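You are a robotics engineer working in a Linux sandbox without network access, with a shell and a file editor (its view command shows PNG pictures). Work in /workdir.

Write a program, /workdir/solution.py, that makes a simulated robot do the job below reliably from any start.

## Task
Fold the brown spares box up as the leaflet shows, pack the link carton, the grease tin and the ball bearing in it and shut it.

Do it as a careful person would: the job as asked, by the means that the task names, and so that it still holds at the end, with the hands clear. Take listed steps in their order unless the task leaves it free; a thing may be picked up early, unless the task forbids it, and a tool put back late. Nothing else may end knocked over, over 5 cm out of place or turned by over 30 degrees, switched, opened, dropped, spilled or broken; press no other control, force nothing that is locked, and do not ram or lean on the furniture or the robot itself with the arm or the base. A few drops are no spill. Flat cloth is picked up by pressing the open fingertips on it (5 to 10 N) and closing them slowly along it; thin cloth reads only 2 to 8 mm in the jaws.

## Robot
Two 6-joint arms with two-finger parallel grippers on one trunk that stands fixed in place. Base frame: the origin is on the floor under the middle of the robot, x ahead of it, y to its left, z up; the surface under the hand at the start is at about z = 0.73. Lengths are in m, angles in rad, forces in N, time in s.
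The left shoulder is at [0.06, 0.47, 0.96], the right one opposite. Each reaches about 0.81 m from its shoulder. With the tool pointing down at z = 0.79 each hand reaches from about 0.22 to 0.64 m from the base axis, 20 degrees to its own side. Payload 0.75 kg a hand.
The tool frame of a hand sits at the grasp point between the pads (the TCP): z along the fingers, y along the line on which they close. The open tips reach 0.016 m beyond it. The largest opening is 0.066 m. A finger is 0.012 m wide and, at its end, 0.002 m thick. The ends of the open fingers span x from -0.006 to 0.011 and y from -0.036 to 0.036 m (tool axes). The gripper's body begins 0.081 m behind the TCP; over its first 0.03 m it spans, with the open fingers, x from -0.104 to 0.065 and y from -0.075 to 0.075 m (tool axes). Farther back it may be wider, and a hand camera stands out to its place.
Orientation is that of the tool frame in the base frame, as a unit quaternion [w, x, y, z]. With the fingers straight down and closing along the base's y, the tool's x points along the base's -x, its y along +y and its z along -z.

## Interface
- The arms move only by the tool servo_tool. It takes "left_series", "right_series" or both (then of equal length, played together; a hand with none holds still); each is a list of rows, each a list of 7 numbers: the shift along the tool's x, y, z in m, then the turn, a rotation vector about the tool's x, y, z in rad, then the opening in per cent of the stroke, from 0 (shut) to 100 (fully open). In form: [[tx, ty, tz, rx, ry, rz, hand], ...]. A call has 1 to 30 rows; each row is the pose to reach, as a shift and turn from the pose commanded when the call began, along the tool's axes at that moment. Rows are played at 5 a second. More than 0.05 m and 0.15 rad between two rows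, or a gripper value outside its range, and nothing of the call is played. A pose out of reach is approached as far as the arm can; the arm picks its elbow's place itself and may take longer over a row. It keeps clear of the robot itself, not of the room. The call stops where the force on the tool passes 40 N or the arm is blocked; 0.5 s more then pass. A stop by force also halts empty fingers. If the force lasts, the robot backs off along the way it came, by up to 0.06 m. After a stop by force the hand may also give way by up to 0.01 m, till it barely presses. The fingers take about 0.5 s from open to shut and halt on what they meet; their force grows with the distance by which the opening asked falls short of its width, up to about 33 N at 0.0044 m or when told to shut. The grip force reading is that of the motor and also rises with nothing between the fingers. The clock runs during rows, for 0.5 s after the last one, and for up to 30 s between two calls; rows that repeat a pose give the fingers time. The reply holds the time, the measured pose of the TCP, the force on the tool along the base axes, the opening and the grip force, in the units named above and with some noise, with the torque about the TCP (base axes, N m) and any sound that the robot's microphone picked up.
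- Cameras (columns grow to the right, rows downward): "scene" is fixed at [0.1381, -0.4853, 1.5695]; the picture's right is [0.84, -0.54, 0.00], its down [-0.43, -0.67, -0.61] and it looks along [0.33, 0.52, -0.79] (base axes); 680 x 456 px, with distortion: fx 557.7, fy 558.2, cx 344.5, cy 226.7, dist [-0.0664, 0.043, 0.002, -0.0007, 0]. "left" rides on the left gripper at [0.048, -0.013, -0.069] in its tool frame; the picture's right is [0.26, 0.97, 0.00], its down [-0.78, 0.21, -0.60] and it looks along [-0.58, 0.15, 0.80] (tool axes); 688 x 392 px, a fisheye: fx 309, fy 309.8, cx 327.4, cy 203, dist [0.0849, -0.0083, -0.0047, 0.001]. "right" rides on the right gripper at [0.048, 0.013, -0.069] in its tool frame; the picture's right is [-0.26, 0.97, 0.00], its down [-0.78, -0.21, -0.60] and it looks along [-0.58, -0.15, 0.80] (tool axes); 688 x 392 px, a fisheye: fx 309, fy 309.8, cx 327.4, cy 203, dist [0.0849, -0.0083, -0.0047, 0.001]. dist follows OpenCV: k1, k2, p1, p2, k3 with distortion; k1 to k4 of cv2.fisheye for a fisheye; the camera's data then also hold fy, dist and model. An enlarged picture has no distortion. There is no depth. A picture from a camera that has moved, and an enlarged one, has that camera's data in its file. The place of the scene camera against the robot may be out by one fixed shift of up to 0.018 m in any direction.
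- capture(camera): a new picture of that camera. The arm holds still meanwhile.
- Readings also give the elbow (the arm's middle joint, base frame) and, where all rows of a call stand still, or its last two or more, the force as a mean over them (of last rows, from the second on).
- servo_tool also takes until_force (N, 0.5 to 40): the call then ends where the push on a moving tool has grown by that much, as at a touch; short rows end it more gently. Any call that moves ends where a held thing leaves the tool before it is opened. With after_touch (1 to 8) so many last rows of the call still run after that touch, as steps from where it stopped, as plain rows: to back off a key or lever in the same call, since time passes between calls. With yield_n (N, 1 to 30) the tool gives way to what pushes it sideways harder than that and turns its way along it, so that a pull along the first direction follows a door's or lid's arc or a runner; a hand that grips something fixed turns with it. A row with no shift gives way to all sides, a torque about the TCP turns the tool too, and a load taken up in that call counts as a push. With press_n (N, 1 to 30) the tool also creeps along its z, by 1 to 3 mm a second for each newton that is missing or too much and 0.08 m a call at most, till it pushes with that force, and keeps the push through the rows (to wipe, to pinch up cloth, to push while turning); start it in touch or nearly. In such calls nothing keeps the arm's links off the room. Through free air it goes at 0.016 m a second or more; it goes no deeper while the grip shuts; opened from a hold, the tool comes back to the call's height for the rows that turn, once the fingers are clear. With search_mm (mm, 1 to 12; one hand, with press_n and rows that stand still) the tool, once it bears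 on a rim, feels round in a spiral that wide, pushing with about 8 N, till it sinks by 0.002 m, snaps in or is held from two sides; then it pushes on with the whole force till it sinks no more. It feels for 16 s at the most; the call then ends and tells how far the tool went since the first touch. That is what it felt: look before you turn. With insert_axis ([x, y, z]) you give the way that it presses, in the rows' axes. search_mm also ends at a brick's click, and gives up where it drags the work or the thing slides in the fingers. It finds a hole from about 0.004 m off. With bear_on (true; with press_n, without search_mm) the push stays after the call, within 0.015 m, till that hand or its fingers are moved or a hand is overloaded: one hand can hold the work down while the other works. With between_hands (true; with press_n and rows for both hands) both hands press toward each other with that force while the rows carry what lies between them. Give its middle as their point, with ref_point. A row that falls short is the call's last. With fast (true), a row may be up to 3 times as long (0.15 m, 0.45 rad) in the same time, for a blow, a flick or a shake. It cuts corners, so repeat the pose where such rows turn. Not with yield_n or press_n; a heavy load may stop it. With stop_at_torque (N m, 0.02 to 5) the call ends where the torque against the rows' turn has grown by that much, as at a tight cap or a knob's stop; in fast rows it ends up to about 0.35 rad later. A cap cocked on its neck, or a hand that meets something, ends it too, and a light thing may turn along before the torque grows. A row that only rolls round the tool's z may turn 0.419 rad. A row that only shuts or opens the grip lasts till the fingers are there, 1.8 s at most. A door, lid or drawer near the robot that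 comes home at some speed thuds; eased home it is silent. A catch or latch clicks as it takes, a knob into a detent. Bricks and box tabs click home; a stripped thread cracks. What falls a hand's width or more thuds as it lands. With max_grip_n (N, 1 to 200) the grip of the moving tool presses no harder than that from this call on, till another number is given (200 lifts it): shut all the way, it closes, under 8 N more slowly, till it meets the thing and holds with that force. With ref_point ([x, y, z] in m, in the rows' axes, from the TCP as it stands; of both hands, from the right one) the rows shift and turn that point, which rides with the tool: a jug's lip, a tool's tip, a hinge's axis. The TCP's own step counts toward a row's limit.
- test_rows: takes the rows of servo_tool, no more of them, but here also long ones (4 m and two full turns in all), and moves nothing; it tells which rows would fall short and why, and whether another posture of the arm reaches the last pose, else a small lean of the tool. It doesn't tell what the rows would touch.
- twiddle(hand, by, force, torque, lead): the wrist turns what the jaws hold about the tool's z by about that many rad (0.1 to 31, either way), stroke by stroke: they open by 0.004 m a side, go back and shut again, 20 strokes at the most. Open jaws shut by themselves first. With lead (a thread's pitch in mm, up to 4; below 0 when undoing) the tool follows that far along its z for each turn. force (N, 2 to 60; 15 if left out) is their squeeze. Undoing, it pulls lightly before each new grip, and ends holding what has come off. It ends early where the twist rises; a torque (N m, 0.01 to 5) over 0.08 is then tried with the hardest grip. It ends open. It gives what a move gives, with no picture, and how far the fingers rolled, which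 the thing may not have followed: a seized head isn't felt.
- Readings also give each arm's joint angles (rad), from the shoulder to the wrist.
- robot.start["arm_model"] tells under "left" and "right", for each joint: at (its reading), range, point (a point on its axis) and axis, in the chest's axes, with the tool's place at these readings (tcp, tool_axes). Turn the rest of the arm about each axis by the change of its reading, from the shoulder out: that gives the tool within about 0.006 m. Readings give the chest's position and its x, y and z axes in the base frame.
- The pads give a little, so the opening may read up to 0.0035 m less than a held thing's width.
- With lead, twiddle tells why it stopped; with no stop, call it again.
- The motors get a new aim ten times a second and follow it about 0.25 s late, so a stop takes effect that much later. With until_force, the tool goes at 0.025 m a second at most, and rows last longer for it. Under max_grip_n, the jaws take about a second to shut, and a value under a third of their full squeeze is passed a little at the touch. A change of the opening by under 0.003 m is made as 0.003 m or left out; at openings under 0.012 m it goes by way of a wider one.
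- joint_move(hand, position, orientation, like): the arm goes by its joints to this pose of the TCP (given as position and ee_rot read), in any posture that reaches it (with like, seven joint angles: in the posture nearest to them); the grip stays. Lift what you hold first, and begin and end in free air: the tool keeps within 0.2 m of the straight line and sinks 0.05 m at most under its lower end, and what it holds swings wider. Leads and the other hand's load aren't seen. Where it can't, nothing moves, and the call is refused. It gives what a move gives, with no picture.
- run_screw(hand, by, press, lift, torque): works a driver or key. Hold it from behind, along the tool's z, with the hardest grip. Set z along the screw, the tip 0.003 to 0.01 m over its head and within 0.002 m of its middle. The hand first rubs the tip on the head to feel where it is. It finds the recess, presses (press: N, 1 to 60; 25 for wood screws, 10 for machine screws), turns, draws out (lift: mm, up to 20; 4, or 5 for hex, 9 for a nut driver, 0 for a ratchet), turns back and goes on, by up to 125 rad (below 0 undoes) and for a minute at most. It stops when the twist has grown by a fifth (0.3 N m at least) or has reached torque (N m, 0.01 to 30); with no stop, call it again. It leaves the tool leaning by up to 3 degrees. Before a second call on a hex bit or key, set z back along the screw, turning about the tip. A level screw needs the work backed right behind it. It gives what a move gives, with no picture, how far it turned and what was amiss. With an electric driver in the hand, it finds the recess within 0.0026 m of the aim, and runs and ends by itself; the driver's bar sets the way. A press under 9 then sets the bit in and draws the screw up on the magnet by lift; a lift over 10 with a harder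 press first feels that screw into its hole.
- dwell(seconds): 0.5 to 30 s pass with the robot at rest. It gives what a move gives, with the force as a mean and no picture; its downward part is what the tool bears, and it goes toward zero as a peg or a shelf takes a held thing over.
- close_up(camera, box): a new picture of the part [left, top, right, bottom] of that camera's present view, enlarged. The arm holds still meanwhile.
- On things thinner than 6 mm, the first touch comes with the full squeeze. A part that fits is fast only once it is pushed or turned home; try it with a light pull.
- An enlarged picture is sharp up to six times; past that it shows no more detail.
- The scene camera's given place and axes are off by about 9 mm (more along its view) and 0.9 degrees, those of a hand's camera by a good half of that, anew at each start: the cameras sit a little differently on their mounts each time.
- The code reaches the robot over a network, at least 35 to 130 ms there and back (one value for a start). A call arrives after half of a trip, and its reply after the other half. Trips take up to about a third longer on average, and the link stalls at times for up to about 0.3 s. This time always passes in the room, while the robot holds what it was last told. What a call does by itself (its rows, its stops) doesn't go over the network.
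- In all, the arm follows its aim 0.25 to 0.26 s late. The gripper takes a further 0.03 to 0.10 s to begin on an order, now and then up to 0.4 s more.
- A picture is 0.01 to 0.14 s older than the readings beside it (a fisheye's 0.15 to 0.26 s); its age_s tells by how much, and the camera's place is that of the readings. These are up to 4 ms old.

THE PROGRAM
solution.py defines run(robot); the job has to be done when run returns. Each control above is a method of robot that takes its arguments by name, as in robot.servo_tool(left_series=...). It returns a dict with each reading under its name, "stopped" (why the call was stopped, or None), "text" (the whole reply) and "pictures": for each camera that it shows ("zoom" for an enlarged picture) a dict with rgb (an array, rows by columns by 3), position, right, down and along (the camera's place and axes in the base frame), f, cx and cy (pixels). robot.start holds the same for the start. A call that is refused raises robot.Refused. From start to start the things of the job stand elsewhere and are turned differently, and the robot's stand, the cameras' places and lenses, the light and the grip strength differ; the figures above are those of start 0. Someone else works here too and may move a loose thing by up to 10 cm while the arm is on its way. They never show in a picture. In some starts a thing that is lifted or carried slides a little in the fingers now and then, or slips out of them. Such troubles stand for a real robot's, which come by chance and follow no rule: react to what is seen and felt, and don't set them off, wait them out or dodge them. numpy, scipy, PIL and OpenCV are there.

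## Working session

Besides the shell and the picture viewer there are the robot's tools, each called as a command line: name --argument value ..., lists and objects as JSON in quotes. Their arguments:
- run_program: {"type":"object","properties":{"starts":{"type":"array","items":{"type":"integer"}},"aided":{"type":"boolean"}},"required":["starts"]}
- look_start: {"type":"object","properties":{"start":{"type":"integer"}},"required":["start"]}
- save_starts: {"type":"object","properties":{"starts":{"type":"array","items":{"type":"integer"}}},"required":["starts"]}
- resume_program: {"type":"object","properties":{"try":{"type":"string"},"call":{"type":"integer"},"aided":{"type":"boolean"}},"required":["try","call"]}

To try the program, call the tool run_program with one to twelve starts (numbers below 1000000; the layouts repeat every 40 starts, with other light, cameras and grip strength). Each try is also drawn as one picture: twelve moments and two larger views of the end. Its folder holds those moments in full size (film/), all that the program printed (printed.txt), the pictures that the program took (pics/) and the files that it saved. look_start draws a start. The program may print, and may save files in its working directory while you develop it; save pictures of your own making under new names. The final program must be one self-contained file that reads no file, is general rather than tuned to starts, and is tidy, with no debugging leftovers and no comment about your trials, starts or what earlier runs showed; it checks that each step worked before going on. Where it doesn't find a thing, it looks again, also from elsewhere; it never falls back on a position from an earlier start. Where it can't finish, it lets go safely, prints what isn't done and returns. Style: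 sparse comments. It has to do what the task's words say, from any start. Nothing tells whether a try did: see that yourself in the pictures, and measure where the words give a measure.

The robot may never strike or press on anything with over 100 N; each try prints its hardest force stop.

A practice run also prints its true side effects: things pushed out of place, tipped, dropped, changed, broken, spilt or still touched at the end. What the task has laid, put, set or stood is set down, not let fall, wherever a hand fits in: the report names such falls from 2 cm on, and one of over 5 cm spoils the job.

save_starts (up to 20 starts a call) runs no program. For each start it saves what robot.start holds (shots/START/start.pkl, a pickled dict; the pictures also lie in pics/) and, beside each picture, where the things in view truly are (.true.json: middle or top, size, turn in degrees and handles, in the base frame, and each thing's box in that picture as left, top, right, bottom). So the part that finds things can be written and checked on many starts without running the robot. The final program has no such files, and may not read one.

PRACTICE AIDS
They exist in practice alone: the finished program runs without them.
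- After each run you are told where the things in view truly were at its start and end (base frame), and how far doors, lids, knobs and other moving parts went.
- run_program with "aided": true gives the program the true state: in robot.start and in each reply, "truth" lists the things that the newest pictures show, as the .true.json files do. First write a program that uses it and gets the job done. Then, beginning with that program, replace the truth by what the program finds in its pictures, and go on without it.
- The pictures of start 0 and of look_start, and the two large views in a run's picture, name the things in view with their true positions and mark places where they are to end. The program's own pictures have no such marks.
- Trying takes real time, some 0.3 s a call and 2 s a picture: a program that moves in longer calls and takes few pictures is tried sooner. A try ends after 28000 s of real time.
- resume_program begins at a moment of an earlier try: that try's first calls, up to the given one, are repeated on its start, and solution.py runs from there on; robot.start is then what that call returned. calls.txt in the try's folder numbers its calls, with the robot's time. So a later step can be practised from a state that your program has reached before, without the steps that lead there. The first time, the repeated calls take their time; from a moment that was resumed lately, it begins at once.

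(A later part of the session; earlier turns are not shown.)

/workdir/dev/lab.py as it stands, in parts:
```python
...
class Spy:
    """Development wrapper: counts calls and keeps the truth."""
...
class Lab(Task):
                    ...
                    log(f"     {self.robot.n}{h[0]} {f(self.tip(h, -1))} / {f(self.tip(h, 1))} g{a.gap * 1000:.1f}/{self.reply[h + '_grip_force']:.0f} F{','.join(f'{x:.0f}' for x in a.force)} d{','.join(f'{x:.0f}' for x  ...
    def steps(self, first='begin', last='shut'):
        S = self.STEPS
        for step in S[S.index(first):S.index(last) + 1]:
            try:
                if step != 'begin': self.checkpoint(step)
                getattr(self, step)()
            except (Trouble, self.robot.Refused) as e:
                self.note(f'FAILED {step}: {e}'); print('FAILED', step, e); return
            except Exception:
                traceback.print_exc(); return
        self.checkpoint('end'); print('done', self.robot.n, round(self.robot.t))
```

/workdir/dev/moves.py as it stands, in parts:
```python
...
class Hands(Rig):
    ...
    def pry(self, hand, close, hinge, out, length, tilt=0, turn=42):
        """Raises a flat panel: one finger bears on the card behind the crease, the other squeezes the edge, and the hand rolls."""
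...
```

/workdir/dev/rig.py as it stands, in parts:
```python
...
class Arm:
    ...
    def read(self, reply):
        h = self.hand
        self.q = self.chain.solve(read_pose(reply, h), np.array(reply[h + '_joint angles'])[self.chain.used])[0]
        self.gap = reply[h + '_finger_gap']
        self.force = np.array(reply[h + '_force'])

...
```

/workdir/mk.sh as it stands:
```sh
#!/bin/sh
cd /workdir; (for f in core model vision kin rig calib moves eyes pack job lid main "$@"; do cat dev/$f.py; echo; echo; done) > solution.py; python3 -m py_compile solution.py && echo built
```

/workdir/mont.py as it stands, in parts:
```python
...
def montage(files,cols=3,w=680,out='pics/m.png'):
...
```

```bash
cd /workdir; python3 - <<'E'
b=open('dev/lab.py').read()
b=b.replace("    def steps(self,","""    def pry(self, *a, **k):
        self.trace = 'l'
        try: super().pry(*a, **k)
        finally: self.trace = ''
    def steps(self,""")
open('dev/lab.py','w').write(b)
E
cat > dev/x.py <<'E'
def run(robot):
    Lab(Spy(robot)).steps()
E
./mk.sh lab x; rm -rf runs/068*; df -h /workdir | tail -1; du -sh runs
```

```text
built
/dev/vda        252G  2.6G   79G   4% /
1005M	runs
```

run_program --starts '[12,2,25,38]' --aided true

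```text
start 12: the program ran to its end; ended at 787 s after 442 calls; force stops 0; side effects: none; picture: runs/069_start12/film.png
truly, at the start (base frame, m): brown spares box middle [0.421, 0.032, 0.731], turned -1.0 degrees; link carton middle [0.562, -0.223, 0.739], turned -148.0 degrees; brown spares box inside top [0.421, 0.034, 0.733], turned -1.0 degrees; grease tin middle [0.316, -0.218, 0.739], turned 109.0 degrees; ball bearing middle [0.461, -0.201, 0.739], turned -28.0 degrees; brown spares box left side middle [0.314, 0.034, 0.731], turned to 0.0 degrees (shut 90.0, open 0.0); brown spares box left back ear middle [0.316, 0.145, 0.731], turned to 0.0 degrees (shut 90.0, open 0.0); brown spares box back wall middle [0.423, 0.144, 0.731], turned to -0.0 degrees (shut 90.0, open 0.0); wheel fork middle [0.404, -0.439, 0.751], turned -88.0 degrees; brown spares box left front ear middle [0.312, -0.078, 0.731], turned to -0.0 degrees (shut 90.0, open 0.0); brown spares box left lid wing middle [0.329, 0.255, 0.731], turned to 0.0 degrees (shut 90.0, open 0.0); brown spares box inner wall middle [0.417, -0.136, 0.731], turned to 0.0 degrees (shut 90.0, open 0.0); brown spares box front wall middle [0.418, -0.08, 0.731], turned to -0.0 degrees (shut 90.0, open 0.0); brown spares box lid middle [0.425, 0.25, 0.731], turned to 0.0 degrees (shut 90.0, open 0.0); wheel fork middle [0.274, -0.437, 0.751], turned -92.0 degrees; wheel fork middle [0.404, -0.509, 0.751], turned -93.0 degrees
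truly, at the end (base frame, m): brown spares box middle [0.38, 0.107, 0.732], turned -3.0 degrees; link carton middle [0.533, -0.24, 0.739], turned -148.0 degrees; brown spares box inside top [0.38, 0.108, 0.733], turned -3.0 degrees; grease tin middle [0.316, -0.218, 0.739], turned 109.0 degrees; ball bearing middle [0.416, -0.241, 0.739], turned -29.0 degrees; wheel fork middle [0.274, -0.511, 0.751], turned -87.0 degrees; wheel fork middle [0.274, -0.437, 0.751], turned -92.0 degrees; wheel fork middle [0.404, -0.509, 0.751], turned -93.0 degrees; polish bottle middle [0.4, 0.668, 0.77], turned -90.0 degrees; wheel fork middle [0.404, -0.439, 0.751], turned -88.0 degrees; brown spares box lid flap middle [0.396, 0.426, 0.732], turned to 0.2 degrees (shut 90.0, open 0.0); felt wheel middle [0.322, 0.704, 0.739], turned 90.0 degrees; brown spares box left lid wing middle [0.295, 0.333, 0.732], turned to 0.1 degrees (shut 90.0, open 0.0); compound bar middle [0.405, 0.739, 0.766], turned -98.0 degrees; brown spares box lid middle [0.391, 0.325, 0.731], turned to -0.0 degrees (shut 90.0, open 0.0); felt wheel middle [0.322, 0.787, 0.739], turned 90.0 degrees
truly, parts that move: brown spares box left side turns from 90 (shut) to 0 (open) degrees: 0 at the start, 0 to 156.3 on the way, 90.4 at the end; brown spares box left back ear turns from 90 (shut) to 0 (open) degrees: 0 at the start, -63.7 to 130.7 on the way, 67 at the end; brown spares box back wall turns from 90 (shut) to 0 (open) degrees: -0 at the start, -0 to 0.8 on the way, -0 at the end; brown spares box left front ear turns from 90 (shut) to 0 (open) degrees: -0 at the start, -63.7 to 140.2 on the way, 87.5 at the end; brown spares box left lid wing turns from 90 (shut) to 0 (open) degrees: 0 at the start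, 0 to 0.1 on the way, 0.1 at the end; brown spares box inner wall turns from 90 (shut) to 0 (open) degrees: 0 at the start, 0 to 110.4 on the way, 58.5 at the end; brown spares box front wall turns from 90 (shut) to 0 (open) degrees: -0 at the start, -0.2 to 91.9 on the way, 49.3 at the end; brown spares box lid turns from 90 (shut) to 0 (open) degrees: 0 at the start, 0 to 0 on the way, -0 at the end
FAILED fold_front could not roll the inner wall in

start 2: the program ran to its end; ended at 916 s after 509 calls; force stops 0; side effects: none; picture: runs/069_start2/film.png
truly, at the start (base frame, m): brown spares box middle [0.466, 0.181, 0.731], turned 1.0 degrees; link carton middle [0.613, -0.127, 0.739], turned -173.0 degrees; brown spares box inside top [0.466, 0.183, 0.733], turned 1.0 degrees; grease tin middle [0.521, -0.08, 0.739], turned -31.0 degrees; ball bearing middle [0.438, -0.13, 0.739], turned 100.0 degrees; brown spares box back wall middle [0.465, 0.293, 0.731], turned to -0.0 degrees (shut 90.0, open 0.0); brown spares box left back ear middle [0.358, 0.291, 0.731], turned to 0.0 degrees (shut 90.0, open 0.0); brown spares box left side middle [0.359, 0.18, 0.731], turned to -0.0 degrees (shut 90.0, open 0.0); brown spares box right back ear middle [0.571, 0.294, 0.731], turned to 0.0 degrees (shut 90.0, open 0.0); brown spares box right side middle [0.573, 0.182, 0.731], turned to -0.0 degrees (shut 90.0, open 0.0); brown spares box lid middle [0.463, 0.399, 0.731], turned to 0.0 degrees (shut 90.0, open 0.0); brown spares box front wall middle [0.468, 0.069, 0.731], turned to -0.0 degrees (shut 90.0, open 0.0); brown spares box left lid wing middle [0.367, 0.401, 0.731], turned to 0.0 degrees (shut 90.0, open 0.0); brown spares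 box left front ear middle [0.361, 0.067, 0.731], turned to -0.0 degrees (shut 90.0, open 0.0); brown spares box wall top middle [0.468, 0.041, 0.731], turned to -0.0 degrees (shut 90.0, open 0.0); brown spares box right lid wing middle [0.56, 0.404, 0.731], turned to 0.0 degrees (shut 90.0, open 0.0)
truly, at the end (base frame, m): brown spares box middle [0.426, 0.071, 0.732], turned -2.0 degrees; link carton middle [0.559, -0.233, 0.739], turned -173.0 degrees; brown spares box inside top [0.426, 0.073, 0.733], turned -2.0 degrees; grease tin middle [0.478, -0.232, 0.739], turned -31.0 degrees; ball bearing middle [0.395, -0.231, 0.739], turned 100.0 degrees; wheel fork middle [0.374, -0.461, 0.751], turned -87.0 degrees; wheel fork middle [0.374, -0.387, 0.751], turned -92.0 degrees; brown spares box lid flap middle [0.437, 0.391, 0.732], turned to 0.3 degrees (shut 90.0, open 0.0); brown spares box left lid wing middle [0.337, 0.296, 0.732], turned to 0.1 degrees (shut 90.0, open 0.0); wheel fork middle [0.504, -0.459, 0.751], turned -93.0 degrees; polish bottle middle [0.5, 0.718, 0.77], turned -90.0 degrees; wheel fork middle [0.504, -0.389, 0.751], turned -88.0 degrees; brown spares box lid middle [0.433, 0.289, 0.731], turned to -0.0 degrees (shut 90.0, open 0.0); brown spares box right lid wing middle [0.53, 0.289, 0.732], turned to 0.1 degrees (shut 90.0, open 0.0); brown spares box left back ear middle [0.374, 0.166, 0.756], turned to 70.3 degrees (shut 90.0, open 0.0)
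truly, parts that move: brown spares box back wall turns from 90 (shut) to 0 (open) degrees: -0 at the start, -0.3 to -0 on the way, 0 at the end; brown spares box left back ear turns from 90 (shut) to 0 (open) degrees: 0 at the start, -63.5 to 136.6 on the way, 70.3 at the end; brown spares box left side turns from 90 (shut) to 0 (open) degrees: -0 at the start, -0.2 to 156.2 on the way, 90.4 at the end; brown spares box right back ear turns from 90 (shut) to 0 (open) degrees: 0 at the start, -72 to 138.3 on the way, 71.2 at the end; brown spares box right side turns from 90 (shut) to 0 (open) degrees: -0 at the start, -0 to 159 on the way, 90.4 at the end; brown spares box lid turns from 90 (shut) to 0 (open) degrees: 0 at the start, 0 to 0.2 on the way, -0 at the end; brown spares box front wall turns from 90 (shut) to 0 (open) degrees: -0 at the start, -0.1 to 92 on the way, 48.3 at the end; brown spares box left lid wing turns from 90 (shut) to 0 (open) degrees: 0 at the start, 0 to 0.1 on the way, 0.1 at the end
FAILED fold_front could not roll the inner wall in

start 25: the program ran to its end; ended at 422 s after 246 calls; force stops 0; side effects: none; picture: runs/069_start25/film.png
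truly, at the start (base frame, m): brown spares box middle [0.387, 0.058, 0.731], turned 17.0 degrees; link carton middle [0.507, -0.158, 0.739], turned 128.0 degrees; brown spares box inside top [0.387, 0.059, 0.733], turned 17.0 degrees; grease tin middle [0.309, -0.201, 0.739], turned -51.0 degrees; ball bearing middle [0.648, -0.13, 0.739], turned -22.0 degrees; brown spares box back wall middle [0.355, 0.165, 0.731], turned to -0.0 degrees (shut 90.0, open 0.0); brown spares box left side middle [0.285, 0.027, 0.731], turned to 0.0 degrees (shut 90.0, open 0.0); brown spares box left back ear middle [0.253, 0.134, 0.731], turned to 0.0 degrees (shut 90.0, open 0.0); brown spares box right side middle [0.489, 0.088, 0.731], turned to -0.0 degrees (shut 90.0, open 0.0); brown spares box right back ear middle [0.457, 0.195, 0.731], turned to 0.0 degrees (shut 90.0, open 0.0); brown spares box front wall middle [0.419, -0.049, 0.731], turned to -0.0 degrees (shut 90.0, open 0.0); brown spares box inner wall middle [0.436, -0.103, 0.731], turned to -0.0 degrees (shut 90.0, open 0.0); brown spares box left front ear middle [0.318, -0.081, 0.731], turned to -0.0 degrees (shut 90.0, open 0.0); brown spares box wall top middle [0.427, -0.076, 0.731], turned to -0.0 degrees (shut 90.0, open 0.0); brown spares box lid middle [0.324, 0.267, 0.731], turned to -0.0 degrees (shut 90.0, open 0.0); wheel fork middle [0.404, -0.389, 0.751], turned -88.0 degrees
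truly, at the end (base frame, m): brown spares box middle [0.399, 0.164, 0.732], turned 1.0 degrees; link carton middle [0.416, -0.226, 0.739], turned 128.0 degrees; brown spares box inside top [0.399, 0.165, 0.733], turned 1.0 degrees; grease tin middle [0.3, -0.231, 0.739], turned -51.0 degrees; ball bearing middle [0.534, -0.227, 0.739], turned -34.0 degrees; wheel fork middle [0.274, -0.461, 0.751], turned -87.0 degrees; wheel fork middle [0.274, -0.387, 0.751], turned -92.0 degrees; brown spares box lid flap middle [0.395, 0.484, 0.732], turned to 0.1 degrees (shut 90.0, open 0.0); wheel fork middle [0.404, -0.459, 0.751], turned -93.0 degrees; brown spares box left lid wing middle [0.299, 0.384, 0.732], turned to 0.2 degrees (shut 90.0, open 0.0); wheel fork middle [0.404, -0.389, 0.751], turned -88.0 degrees; brown spares box lid middle [0.396, 0.382, 0.731], turned to 0.0 degrees (shut 90.0, open 0.0); brown spares box left back ear middle [0.292, 0.273, 0.739], turned to 0.0 degrees (shut 90.0, open 0.0); brown spares box right lid wing middle [0.492, 0.386, 0.732], turned to 0.1 degrees (shut 90.0, open 0.0); brown spares box back wall middle [0.397, 0.275, 0.731], turned to -0.0 degrees (shut 90.0, open 0.0); brown spares box right back ear middle [0.504, 0.276, 0.732], turned to 0.0 degrees (shut 90.0, open 0.0)
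truly, parts that move: brown spares box back wall turns from 90 (shut) to 0 (open) degrees: -0 at the start, -0.1 to -0 on the way, -0 at the end; brown spares box left side turns from 90 (shut) to 0 (open) degrees: 0 at the start, 0 to 37.3 on the way, 16.2 at the end; brown spares box left back ear turns from 90 (shut) to 0 (open) degrees: 0 at the start, 0 to 0 on the way, 0 at the end; brown spares box right side turns from 90 (shut) to 0 (open) degrees: -0 at the start, -0 to 0.2 on the way, 0.2 at the end; brown spares box right back ear turns from 90 (shut) to 0 (open) degrees: 0 at the start, 0 to 0 on the way, 0 at the end; brown spares box front wall turns from 90 (shut) to 0 (open) degrees: -0 at the start, -0.1 to 0.3 on the way, 0.3 at the end; brown spares box inner wall turns from 90 (shut) to 0 (open) degrees: -0 at the start, -0 to 39.7 on the way, 16 at the end; brown spares box left front ear turns from 90 (shut) to 0 (open) degrees: -0 at the start, -0 to 0.1 on the way, -0 at the end
FAILED raise_panels could not raise the side-

start 38: the program ran to its end; ended at 825 s after 450 calls; force stops 0; side effects: none; picture: runs/069_start38/film.png
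truly, at the start (base frame, m): brown spares box middle [0.39, 0.077, 0.731], turned -17.0 degrees; link carton middle [0.622, -0.21, 0.739], turned 101.0 degrees; brown spares box inside top [0.39, 0.079, 0.733], turned -17.0 degrees; grease tin middle [0.537, -0.167, 0.739], turned 36.0 degrees; ball bearing middle [0.392, -0.169, 0.739], turned -128.0 degrees; brown spares box left side middle [0.287, 0.108, 0.731], turned to -0.0 degrees (shut 90.0, open 0.0); brown spares box left back ear middle [0.32, 0.215, 0.731], turned to 0.0 degrees (shut 90.0, open 0.0); brown spares box back wall middle [0.422, 0.184, 0.731], turned to -0.0 degrees (shut 90.0, open 0.0); brown spares box left front ear middle [0.255, 0.0, 0.731], turned to -0.0 degrees (shut 90.0, open 0.0); brown spares box front wall middle [0.357, -0.03, 0.731], turned to -0.0 degrees (shut 90.0, open 0.0); brown spares box wall top middle [0.349, -0.057, 0.731], turned to -0.0 degrees (shut 90.0, open 0.0); brown spares box right side middle [0.492, 0.047, 0.731], turned to 0.0 degrees (shut 90.0, open 0.0); brown spares box inner wall middle [0.341, -0.084, 0.731], turned to 0.0 degrees (shut 90.0, open 0.0); brown spares box right back ear middle [0.524, 0.153, 0.731], turned to 0.0 degrees (shut 90.0, open 0.0); wheel fork middle [0.274, -0.511, 0.751], turned -87.0 degrees; brown spares box right front ear middle [0.459, -0.061, 0.731], turned to -0.0 degrees (shut 90.0, open 0.0)
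truly, at the end (base frame, m): brown spares box middle [0.388, 0.111, 0.732], turned -2.0 degrees; link carton middle [0.532, -0.234, 0.739], turned 102.0 degrees; brown spares box inside top [0.388, 0.112, 0.733], turned -2.0 degrees; grease tin middle [0.416, -0.236, 0.739], turned 35.0 degrees; ball bearing middle [0.3, -0.236, 0.739], turned -128.0 degrees; wheel fork middle [0.274, -0.511, 0.751], turned -87.0 degrees; wheel fork middle [0.274, -0.437, 0.751], turned -92.0 degrees; wheel fork middle [0.404, -0.509, 0.751], turned -93.0 degrees; wheel fork middle [0.404, -0.439, 0.751], turned -88.0 degrees; polish bottle middle [0.4, 0.668, 0.77], turned -90.0 degrees; brown spares box lid flap middle [0.402, 0.43, 0.732], turned to 0.3 degrees (shut 90.0, open 0.0); felt wheel middle [0.322, 0.704, 0.739], turned 90.0 degrees; brown spares box left lid wing middle [0.301, 0.336, 0.732], turned to 0.1 degrees (shut 90.0, open 0.0); compound bar middle [0.405, 0.739, 0.766], turned -98.0 degrees; brown spares box lid middle [0.398, 0.329, 0.731], turned to 0.0 degrees (shut 90.0, open 0.0); felt wheel middle [0.322, 0.787, 0.739], turned 90.0 degrees
truly, parts that move: brown spares box left side turns from 90 (shut) to 0 (open) degrees: -0 at the start, -0 to 156.6 on the way, 88.7 at the end; brown spares box left back ear turns from 90 (shut) to 0 (open) degrees: 0 at the start, -64.5 to 129.9 on the way, 67 at the end; brown spares box back wall turns from 90 (shut) to 0 (open) degrees: -0 at the start, -0 to 0.1 on the way, -0 at the end; brown spares box left front ear turns from 90 (shut) to 0 (open) degrees: -0 at the start, -64.5 to 141.8 on the way, 86.3 at the end; brown spares box front wall turns from 90 (shut) to 0 (open) degrees: -0 at the start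, -0.1 to 92 on the way, 51.3 at the end; brown spares box wall top turns from 90 (shut) to 0 (open) degrees: -0 at the start, -0 to 99.1 on the way, 48.7 at the end; brown spares box right side turns from 90 (shut) to 0 (open) degrees: 0 at the start, 0 to 158.8 on the way, 88.7 at the end; brown spares box inner wall turns from 90 (shut) to 0 (open) degrees: 0 at the start, 0 to 118.6 on the way, 66.4 at the end
FAILED fold_front could not roll the inner wall in
```

```bash
cd /workdir; grep -v '^     [0-9]*l ' runs/069_start38/log.txt | grep -v 'shove\|rake' | cut -c1-190; echo; for s in 12 2; do grep -v '^     [0-9]*l ' runs/069_start$s/log.txt | grep -v 'shove\|rake' | cut -c1-190 | tail -14; done
```

```text
[44 66s] edges [ 0.256 -0.316] views [('l', 170, 6.5), ('l', 155, 7.0), ('l', 173, 5.6), ('l', 169, 5.2), ('l', 149, 5.7)] gauge [ 3.6 -5.1  0. ] -0.52
[44 66s] === checkpoint stow
[82 119s] === checkpoint raise_panels
[82 119s] slide the box to its place #0
[104 166s]   look (0.405 0.154 -1) |  ?? | off 11 -12 -1.5
[104 166s] slide the box to its place #1
[118 191s]   look (0.393 0.159 -0) |   | off 4 -1 0.4
[118 191s] raise the inner #0
[135 228s]   look (0.391 0.174 -1) | inner=14 ? | off -2 15 -1.0
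[135 228s] raise the side- #0
[135 228s] slide the box to its place #0
[150 254s]   look (0.389 0.158 -2) |   | off -0 -1 -0.2
[167 287s]   look (0.387 0.160 -2) |   | off -2 1 -0.5
[167 287s] raise the side- #1
[184 322s]   look (0.392 0.159 -2) | side-=21 ? | off 5 -0 0.1
[184 322s] raise the side+ #0
[201 359s]   look (0.387 0.161 -2) | side+=18 ? | off -5 2 0.3
[201 359s] raise the side+ #1
[220 397s]   look (0.374 0.163 -1) | side+=29 ? | off -13 1 0.8
[220 397s] === checkpoint fold_sides
[220 397s] slide the box to its place #0
[235 422s]   look (0.388 0.150 -2) |   | off -2 -0 -1.2
[235 422s] fold a side up #0
[244 448s]   peek top tip [-45.1  18.   18.9] F [-4.8 -2.8  8.2] gap 66 | bear-=-64 fear-=-64 side-=157 ??? | off 0 1 0.0
[254 466s]   look (0.389 0.151 -2) | bear-=-34 fear-=-34 side-=92 ? | off 1 1 0.0
[254 466s] fold a side up #0
[264 493s]   peek top tip [47.8 21.1 17.5] F [10.  -2.1  8.2] gap 66 | bear+=-72 fear+=-72 side+=159 ??? | off -0 0 0.0
[274 510s]   look (0.388 0.152 -1) | bear+=-38 fear+=-38 side+=92 ? | off -0 1 0.0
[274 510s] === checkpoint fold_ears
[274 510s] fold the back ears in #0
[283 530s]   peek top tip [-44.6  60.6  22.2] F [-2.3  2.4  1.5] gap 0 | bear-=130 side-=82 ??? | off -1 1 0.6
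[288 541s]   peek top tip [52.1 55.8 22.2] F [-3.7  2.4  2. ] gap 0 | bear+=136 bear-=67 side+=84 ??? | off 0 0 -0.4
[299 558s]   look (0.387 0.151 -1) | bear+=70 ? | off 0 1 0.4
[299 558s] slide the box to its place #0
[313 582s]   look (0.389 0.106 -2) |   | off -0 0 -0.6
[313 582s] fold the front ears in #0
[320 601s]   peek top tip [-59.9 -55.1  25.4] F [-1.4 -3.9  2.1] gap 0 | fear-=142 side-=72 ??? | off 1 -2 -0.9
[325 612s]   peek top tip [ 56.9 -55.3  26.6] F [-2.7 -1.8  2.4] gap 0 | fear+=140 fear-=74 side-=74 ??? | off 2 -2 -0.5
[336 630s]   look (0.389 0.105 -3) | fear+=73 ? | off 2 -2 -0.6
[336 630s] set the sides upright #0
[355 668s]   look (0.389 0.105 -3) | side+=92 side-=92 ? | off 0 1 0.2
[355 668s] === checkpoint fold_front
[355 668s] crease the inner wall #0
[363 687s]   peek top tip [ -34.7 -110.8   36.3] F [ -6.5 -16.5  15.4] gap 15 | inner=34 top=99 ???? | off 0 -1 0.4
[373 705s]   look (0.390 0.104 -3) | inner=17 top=50 ? | off 0 -1 0.5
[373 705s] raise the front wall #0
[383 726s]   peek lift tip [ -8.6 -96.2  81.3] F [-1.1 -8.7 -3.7] gap 2 | fear+=86 fear-=86 front=73 inner=5 side+=80 side-=81 top=21 ??? | off 1 -1 0.4
[395 746s]   look (0.391 0.102 -3) | fear+=73 fear-=74 front=35 inner=12 top=38 ? | off 2 -1 0.5
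[395 746s] roll the inner wall in #0
[407 767s]   peek (87, 163) tip [-26.  -49.3  69.6] F [ -3.5 -10.2   4.3] gap 56 | fear+=101 fear-=101 front=92 inner=18 top=48 ??? | off 1 -2 0.5
  TEXT 409 stopped in row 4 (right hand): the held thing left the tool; the commanded pose is now the measured one
[412 772s]   peek (89, 215) tip [-22.6 -51.1  38.4] F [ -3.7 -11.9   4.9] gap 39 | fear+=94 fear-=94 inner=63 side+=85 side-=85 top=57 ??? | off 1 -2 0.6
  TEXT 413 stopped in row 4 (right hand): the held thing left the tool; the commanded pose is now the measured one
  TEXT 415 stopped in row 3 (right hand): the held thing left the tool; the commanded pose is now the measured one
[418 779s]   peek (90, 270) tip [-22.9 -72.4  28.6] F [ -6.  -13.9   6.7] gap 14 | fear+=91 fear-=91 inner=87 side+=89 side-=89 top=79 ??? | off 2 -0 0.0
[425 789s]   peek sheared tip [-23.5 -78.6  29.5] F [-2.  -6.8 -6.9] gap 8 | front=90 inner=107 top=73 ??? | off 1 0 0.1
[450 824s]   look (0.392 0.105 -3) | fear+=86 fear-=86 front=51 inner=66 top=49 ? | off 1 -0 0.1
[450 824s] FAILED fold_front: could not roll the inner wall in

[368 674s]   look (0.388 0.106 -1) | inner=14 top=53 ? | off 0 -1 0.3
[368 674s] raise the front wall #0
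[377 694s]   peek lift tip [ -7.5 -96.3  81.6] F [-1.7 -8.7 -3.7] gap 2 | fear+=85 fear-=85 front=71 inner=4 side+=80 side-=80 top=25 ??? | off 1 -0 0.5
[389 712s]   look (0.389 0.106 -2) | fear+=72 fear-=72 front=33 inner=10 top=41 ? | off 1 -0 0.1
[389 712s] roll the inner wall in #0
[399 731s]   peek (87, 163) tip [-26.2 -48.3  69.3] F [-3.2 -9.2  3.3] gap 56 | fear+=102 fear-=102 front=91 inner=15 top=53 ??? | off 1 -1 0.5
  TEXT 401 stopped in row 4 (right hand): the held thing left the tool; the commanded pose is now the measured one
  TEXT 403 stopped in row 4 (right hand): the held thing left the tool; the commanded pose is now the measured one
[405 738s]   peek (89, 215) tip [-25.1 -52.4  35. ] F [-2.7 -5.9  0.2] gap 38 | fear+=90 fear-=90 front=89 inner=46 side+=88 side-=88 top=80 ??? | off 1 -1 0.8
  TEXT 406 stopped in row 4 (right hand): the held thing left the tool; the commanded pose is now the measured one
[410 744s]   peek (90, 270) tip [-26.6 -68.4  28.7] F [ -6.4 -14.1   3.9] gap 17 | inner=62 side+=90 side-=90 top=96 ??? | off 1 -0 -0.2
[417 753s]   peek sheared tip [-26.8 -77.3  31.8] F [-1.3 -4.8 -6.7] gap 8 | inner=110 top=70 ??? | off 1 -0 -0.5
[442 787s]   look (0.388 0.107 -3) | fear+=88 fear-=88 front=49 inner=58 top=54 ? | off 1 -0 -0.5
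[442 787s] FAILED fold_front: could not roll the inner wall in
[414 766s] crease the inner wall #0
[424 786s]   peek top tip [ -35.1 -108.8   37.4] F [ -8.2 -15.3  14.4] gap 15 | fear+=73 inner=42 top=93 ??? | off -1 -2 1.1
[434 803s]   look (0.429 0.073 -1) | fear+=70 inner=21 top=47  | off 0 -1 0.4
[434 803s] raise the front wall #0
[443 823s]   peek lift tip [ -9.3 -96.6  81.5] F [-1.4 -9.1 -3.8] gap 2 | fear+=85 fear-=86 front=74 inner=6 side+=79 side-=81 top=19 ??? | off 2 -2 0.1
[455 842s]   look (0.430 0.071 -1) | fear+=70 fear-=74 front=34 inner=15 top=35 ? | off 2 -2 -0.0
[455 842s] roll the inner wall in #0
[466 862s]   peek (87, 163) tip [-28.4 -48.3  69.6] F [-3.1 -9.7  4.2] gap 56 | fear+=102 fear-=99 front=92 inner=22 top=45 ??? | off 1 -1 0.2
[470 866s]   peek (89, 215) tip [-23.7 -48.6  45.5] F [ -8.  -15.2  18.8] gap 40 | fear+=96 fear-=96 inner=85 side+=82 top=24 ??? | off 1 -1 0.8
  TEXT 472 stopped in row 3 (right hand): the held thing left the tool; the commanded pose is now the measured one
[475 870s]   peek (90, 270) tip [-25.  -71.7  22.1] F [ -6.  -10.4   0.1] gap 15 | fear+=91 fear-=91 inner=91 side+=88 side-=88 top=76 ??? | off 1 -1 0.1
[482 880s]   peek sheared tip [-25.5 -78.5  24.1] F [-2.9 -7.  -5.7] gap 8 | fear-=90 front=90 inner=109 top=71 ??? | off 1 -1 -0.0
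[509 916s]   look (0.429 0.071 -2) | fear+=87 fear-=87 front=48 inner=67 side+=90 side-=90 top=47 ? | off 2 -1 0.2
[509 916s] FAILED fold_front: could not roll the inner wall in
```

```bash
cd /workdir; ls runs | sed -n '44,52p'; for r in 045 046 047; do echo == $r; cut -c1-220 runs/${r}_start12/printed.txt | tail -22; done; tail -40 runs/046_start12/solution.py | cut -c1-220; tail -25 runs/047_start12/solution.py | cut -c1-220
```

```text
045_start12
046_start12
047_start12
048_start12
049_start12
050_start12
051_start12
052_start12
053_start12
== 045
(56, 157) tip [-25.9 -78.2  62.4] F [-0.9 -4.9  2.4] gap 44 | fear+=90 fear-=87 front=58 inner=20 side+=77 side-=78 top=78 ??? | off [-1. -0.] 0 
(72, 159) tip [-26.1 -65.3  65.5] F [-2.8 -7.4  1.9] gap 48 | fear+=92 fear-=91 front=70 inner=19 side+=78 side-=78 top=71 ??? | off [-1. -0.] 0 
(87, 163) tip [-25.6 -49.4  68.8] F [-3.6 -8.   4.6] gap 56 | fear+=98 fear-=100 front=87 inner=16 side+=80 side-=79 top=56 ??? | off [-1. -0.] 0 
(88, 178) tip [-25.9 -45.6  56. ] F [-0.5 -4.6  2. ] gap 53 | fear+=98 fear-=100 front=91 inner=21 side+=85 side-=85 top=67 ??? | off [-1. -0.] 0 
(88, 195) tip [-28.5 -47.4  40.6] F [-0.4 -3.6  1.7] gap 46 | fear+=90 fear-=91 front=88 inner=23 side+=89 side-=89 top=89 ??? | off [-0. -0.] 0 
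(89, 215) tip [-29.2 -51.   28.2] F [-1.9 -4.8  6.1] gap 36 | fear+=90 fear-=90 front=90 inner=33 side+=90 side-=90 top=98 ??? | off [-0.  0.] -1 
(89, 238) tip [-28.2 -60.   20.7] F [-1.6 -6.6  0. ] gap 27 | fear+=90 fear-=90 front=90 inner=51 side+=90 side-=90 top=98 ??? | off [-0. -0.] 1 
(90, 258) tip [-29.1 -66.4  20.5] F [-1.9 -7.7 -4.5] gap 20 | fear+=90 fear-=90 front=89 inner=63 side+=90 side-=90 top=96 ??? | off [-0.  0.] 0 
(90, 270) tip [-29.2 -66.6  20.4] F [-2.3 -6.6 -4.9] gap 20 | fear+=90 fear-=90 front=89 inner=64 side+=90 side-=90 top=95 ??? | off [-0.  0.] 0 
checkpoint rolled call 270
open tip [-28.8 -63.3  21.3] F [-1.6  1.   0.2] gap 26 | fear+=90 fear-=90 front=89 inner=60 side+=90 side-=90 top=96 ??? | off [-0.  0.] 0 
end  | fear+=87 fear-=87 front=50 inner=33 side+=90 side-=90 top=55 ??? | off [-0.  0.] 0 
checkpoint front call 275
== 046
31.8
   272r -30.1,-85.8,20.0 / -30.0,-68.2,20.5 g17.6/25 F-1,-3,-6 d-0,1,0 r-0.5,0.5,0.7
lean 1 tip [-29.2 -68.4  20.5] F [-0.8 -2.9 -5.5] gap 18 | front=89 inner=76 top=87 ?? | off [-1.  0.] 0 
   274r -29.2,-85.9,20.0 / -29.2,-72.1,21.3 g13.9/33 F1,3,-2 d0,0,0 r-0.6,0.1,0.2
lean 5 tip [-28.6 -72.7  21.3] F [ 0.8  3.3 -1.7] gap 14 | front=89 inner=93 top=76 ?? | off [-1. -0.] 0 
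   276r -28.6,-86.4,20.2 / -28.8,-76.1,21.9 g10.5/32 F2,5,-4 d1,-0,0 r-0.0,-0.1,-0.8
lean 10 tip [-29.7 -75.5  21.9] F [ 2.1  4.7 -3.7] gap 10 | front=90 inner=110 top=69 ?? | off [-1. -0.] 0 
   278r -29.8,-86.1,20.3 / -30.0,-73.3,23.7 g13.2/33 F5,10,-3 d-1,3,1 r-0.5,-0.3,-1.0
lean 15 tip [-29.2 -73.7  23.7] F [ 4.7 10.1 -3.3] gap 13 | front=90 inner=110 top=63 ?? | off [-0. -0.] 0 
   280r -30.2,-88.0,21.0 / -30.3,-78.4,22.2 g9.7/30 F-1,-3,-5 d-1,-2,1 r0.3,0.3,-0.8
lean 8 tip [-28.1 -77.5  22.2] F [-1.  -3.  -4.6] gap 10 | front=90 inner=111 top=69 ?? | off [ 0. -0.] 1 
   282r -28.4,-86.9,22.1 / -28.4,-78.5,22.1 g8.4/25 F-0,-4,-7 d1,0,3 r-0.4,0.4,0.4
lean 0 tip [-28.  -78.5  22.1] F [-0.5 -3.7 -6.9] gap 8 | front=90 inner=107 top=73 ?? | off [-0. -0.] 1 
   285r -27.3,-93.5,24.3 / -27.3,-68.1,24.6 g25.4/0 F-0,-2,-1 d2,2,5 r-0.5,-0.3,0.4
open tip [-27.6 -68.   24.6] F [-0.3 -2.2 -1.3] gap 25 | front=90 inner=104 top=75 ?? | off [-0. -0.] 0 
checkpoint front call 286
== 047
  File "solution.py", line 1035, in run
    g.lift_off('left'); g.park('right', 'left')
                        ~~~~~~^^^^^^^^^^^^^^^^^
  File "solution.py", line 745, in park
    self.travel(hand, PARK[hand], STROKE, 0.16)
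    ~~~~~~~~~~~^^^^^^^^^^^^^^^^^^^^^^^^^^^^^^^^
  File "solution.py", line 741, in travel
    self.move(hand, (up, None, None), (over, gap, None), (T, gap, None), step=0.03, free=True)
    ~~~~~~~~~^^^^^^^^^^^^^^^^^^^^^^^^^^^^^^^^^^^^^^^^^^^^^^^^^^^^^^^^^^^^^^^^^^^^^^^^^^^^^^^^^
  File "solution.py", line 549, in move
    self.play({hand: [g if isinstance(g, tuple) else (g, gap, push) for g in goals]}, **options)
    ~~~~~~~~~^^^^^^^^^^^^^^^^^^^^^^^^^^^^^^^^^^^^^^^^^^^^^^^^^^^^^^^^^^^^^^^^^^^^^^^^^^^^^^^^^^^
  File "solution.py", line 1013, in play
    try: super().play(paths, **kw)
         ~~~~~~~~~~~~^^^^^^^^^^^^^
  File "solution.py", line 526, in play
    orders = {h: self.arms[h].orders(r)[:30] for h, r in rows.items()}
                 ~~~~~~~~~~~~~~~~~~~^^^
  File "solution.py", line 476, in orders
    raise Trouble(f'the {self.hand} hand cannot reach {T[:3, 3].round(3)}')
<run_path>.Trouble: the right hand cannot reach [0.418 0.033 1.   ]
        seen = []
        for c, w in ((at, size),):
            self.scene_picture(apply(self.box, np.array(c) / 1000), w); seen += self.robot.seen
        b = inv(self.box) @ self.true_box(); B = self.robot.truth['brown spares box']
        now = {NAMES[t['name'][17:]]: t['now'] for t in seen if 'now' in t and t['name'][17:] in NAMES}
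        self.angles = {**getattr(self, 'angles', {}), **now}
        print(tag, '' if h is None else f"tip {self.tip(h, k).round(1)} F {self.arms[h].force} gap {self.arms[h].gap * 1000:.0f}", '|',
              ' '.join(f'{n}={v:.0f}' for n, v in sorted(now.items()) if abs(v) > 1.5 and n[:4] not in self.mute), '?' * (14 - len(now)), '| off', (b[:2, 3] * 1000).round(0), round(yaw_of(b)),
              f"z{B['centre'][2] * 1000 - 731:.0f} tilt{B['tilt']}" if B['tilt'] or B['centre'][2] > 0.7325 else '')
        if not keep: self.box = self.true_box()
    trace = ''; mute = ()
    def tipzoom(self, h, k, w=60):
        a = self.arms[h]; u, v = a.lens.pixels(apply(inv(a.mount), [0.003, k * a.gap / 2, TIP]))
        self.robot.close_up(camera=h, box=[int(u - w), int(v - w * .6), int(u + w), int(v + w * .6)])
    def play(self, paths, **kw):
        try: super().play(paths, **kw)
        finally:
            for h in paths:
                if h[0] in self.trace and not kw.get('free'):
                    a = self.arms[h]; R = (inv(self.box) @ a.pose())[:3, :3]; e = np.degrees(rotvec(a.goal[:3, :3].T @ a.pose()[:3, :3]))
                    f = lambda v: ','.join(f'{x:.1f}' for x in v)
                    print(f"   {self.robot.n}{h[0]} {f(self.tip(h, -1))} / {f(self.tip(h, 1))} g{a.gap * 1000:.1f}/{self.reply[h + '_grip_force']:.0f} F{','.join(f'{x:.0f}' for x in a.force)} d{','.join(f'{x:.0f}' for x 
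    def peek(self, *a, **k): self.look(*a, keep=True, **k)
NAMES = {'left side': 'side-', 'right side': 'side+', 'left front ear': 'fear-', 'right front ear': 'fear+', 'left back ear': 'bear-', 'right back ear': 'bear+',
         'front wall': 'front', 'wall top': 'top', 'inner wall': 'inner', 'back wall': 'back', 'lid': 'lid', 'lid flap': 'flap', 'left lid wing': 'wing-', 'right lid wing': 'wing+'}


def run(robot):
    g = Lab.restore(robot, '/workdir/runs/045_start12/ck_rolled.pkl'); g.trace = 'r'; g.mute = ('bear', 'side', 'fear')
    g.hand_picture('right'); print(g.reply['right_grip_force'])
    p = g.tip('right', -1)
    for lean, dz in ((1, 0), (5, 0), (10, 0), (15, 0), (8, 0), (0, 0)):
        gap = g.arms['right'].gap
        g.work('right', [(g.at([p[0], -88, p[2] + dz], stance(AY, 25, -lean), -1, gap), 0.0, g.force([0, 0, 0]))], hold=3, turn=0.04)
        g.peek(f'lean {lean}', 'right', 1, 0.3, (0, -80, 40))
    g.hand_picture('right')
    g.work('right', [(g.arms['right'].goal, 0.025, None)], hold=2); g.peek('open', 'right', 1, 0.3, (0, -80, 40))
    g.checkpoint('front')


                if h[0] in self.trace and not kw.get('free'):
                    a = self.arms[h]; R = (inv(self.box) @ a.pose())[:3, :3]; e = np.degrees(rotvec(a.goal[:3, :3].T @ a.pose()[:3, :3]))
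                    f = lambda v: ','.join(f'{x:.1f}' for x in v)
                    print(f"   {self.robot.n}{h[0]} {f(self.tip(h, -1))} / {f(self.tip(h, 1))} g{a.gap * 1000:.1f}/{self.reply[h + '_grip_force']:.0f} F{','.join(f'{x:.0f}' for x in a.force)} d{','.join(f'{x:.0f}' for x 
    def peek(self, *a, **k): self.look(*a, keep=True, **k)
NAMES = {'left side': 'side-', 'right side': 'side+', 'left front ear': 'fear-', 'right front ear': 'fear+', 'left back ear': 'bear-', 'right back ear': 'bear+',
         'front wall': 'front', 'wall top': 'top', 'inner wall': 'inner', 'back wall': 'back', 'lid': 'lid', 'lid flap': 'flap', 'left lid wing': 'wing-', 'right lid wing': 'wing+'}


def run(robot):
    g = Lab.restore(robot, '/workdir/runs/046_start12/ck_front.pkl'); g.trace = 'r'; g.mute = ('bear', 'side', 'fear')
    g.move('right', g.arms['right'].goal @ frame(p=[0, 0, -0.06]))
    g.peek('out', 'right', 1, 0.3, (0, -80, 40))
    for x in (-45, 45):
        R = stance(AY, 25)
        g.press('right', g.at([x, -81, 53], R), 15, 0.0)
        g.peek(f'pressed {x}', 'right', 0, 0.3, (0, -80, 40))
        g.lift_off('right')
        g.peek(f'off', 'right', 0, 0.3, (0, -80, 40))
    g.lift_off('left'); g.park('right', 'left')
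    g.mute = (); g.look('parked', size=0.6)
    g.scene_picture()
    g.checkpoint('front2')
```

```bash
cd /workdir; head -8 runs/047_start12/printed.txt | cut -c1-220; ls runs/069_start38 | grep png | tail -14; sed -n '424,442p' runs/069_start38/calls.txt | cut -c1-150; python3 - <<'E'
from mont import *
fs=sorted(glob.glob('runs/069_start38/v04[0-5]*.png')); print(fs)
montage(fs[-8:],3,560)
E
```

```text
   287r -54.7,-93.9,75.2 / -54.6,-68.5,75.4 g25.4/0 F3,5,-0 d0,2,1 r-0.3,-0.1,0.3
out tip [-54.6 -68.5  75.4] F [ 2.6  5.1 -0.3] gap 25 | front=90 inner=103 top=76 ??? | off [-0. -0.] 0 
   291r -44.4,-79.6,63.8 / -44.4,-79.6,63.8 g0.0/23 F-1,-4,0 d1,1,4 r-0.5,-0.2,0.2
   292r -44.7,-81.0,61.6 / -44.7,-81.0,61.6 g0.0/23 F-2,-4,-0 d0,-0,2 r-0.1,-0.0,0.2
  SOUND 293 heard: click, click
   293r -43.8,-80.7,54.0 / -43.8,-80.7,54.0 g0.0/23 F-3,-4,4 d1,0,3 r0.1,-0.3,0.3
   294r -44.0,-80.8,53.3 / -44.0,-80.8,53.3 g0.0/23 F-0,1,17 d-0,-0,-1 r0.1,-0.2,0.0
pressed -45 tip [-44.  -80.8  53.3] F [-0.3  1.2 16.9] gap 0 | front=90 inner=92 top=87 ??? | off [-0. -0.] 0 
v0373_zoom.png
v0383_zoom.png
v0387_zoom.png
v0392_left.png
v0393_right.png
v0395_zoom.png
v0407_zoom.png
v0412_zoom.png
v0418_zoom.png
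v0425_zoom.png
v0440_zoom.png
v0447_left.png
v0448_right.png
v0450_zoom.png
424 789.1 s servo_tool
425 789.2 s close_up
426 790.5 s servo_tool
427 791.7 s servo_tool
428 792.5 s servo_tool
429 793.4 s joint_move
430 794.6 s servo_tool
431 795.4 s servo_tool
432 796.7 s servo_tool
433 798.1 s servo_tool
434 799.7 s servo_tool
435 801.3 s servo_tool
436 802.2 s servo_tool
437 803.4 s servo_tool
438 804.8 s servo_tool
439 806.4 s servo_tool
440 806.5 s close_up
441 812.0 s servo_tool
442 814.0 s servo_tool
['runs/069_start38/v0407_zoom.png', 'runs/069_start38/v0412_zoom.png', 'runs/069_start38/v0418_zoom.png', 'runs/069_start38/v0425_zoom.png', 'runs/069_start38/v0440_zoom.png', 'runs/069_start38/v0447_left.png', 'runs/069_start38/v0448_right.png', 'runs/069_start38/v0450_zoom.png']
```

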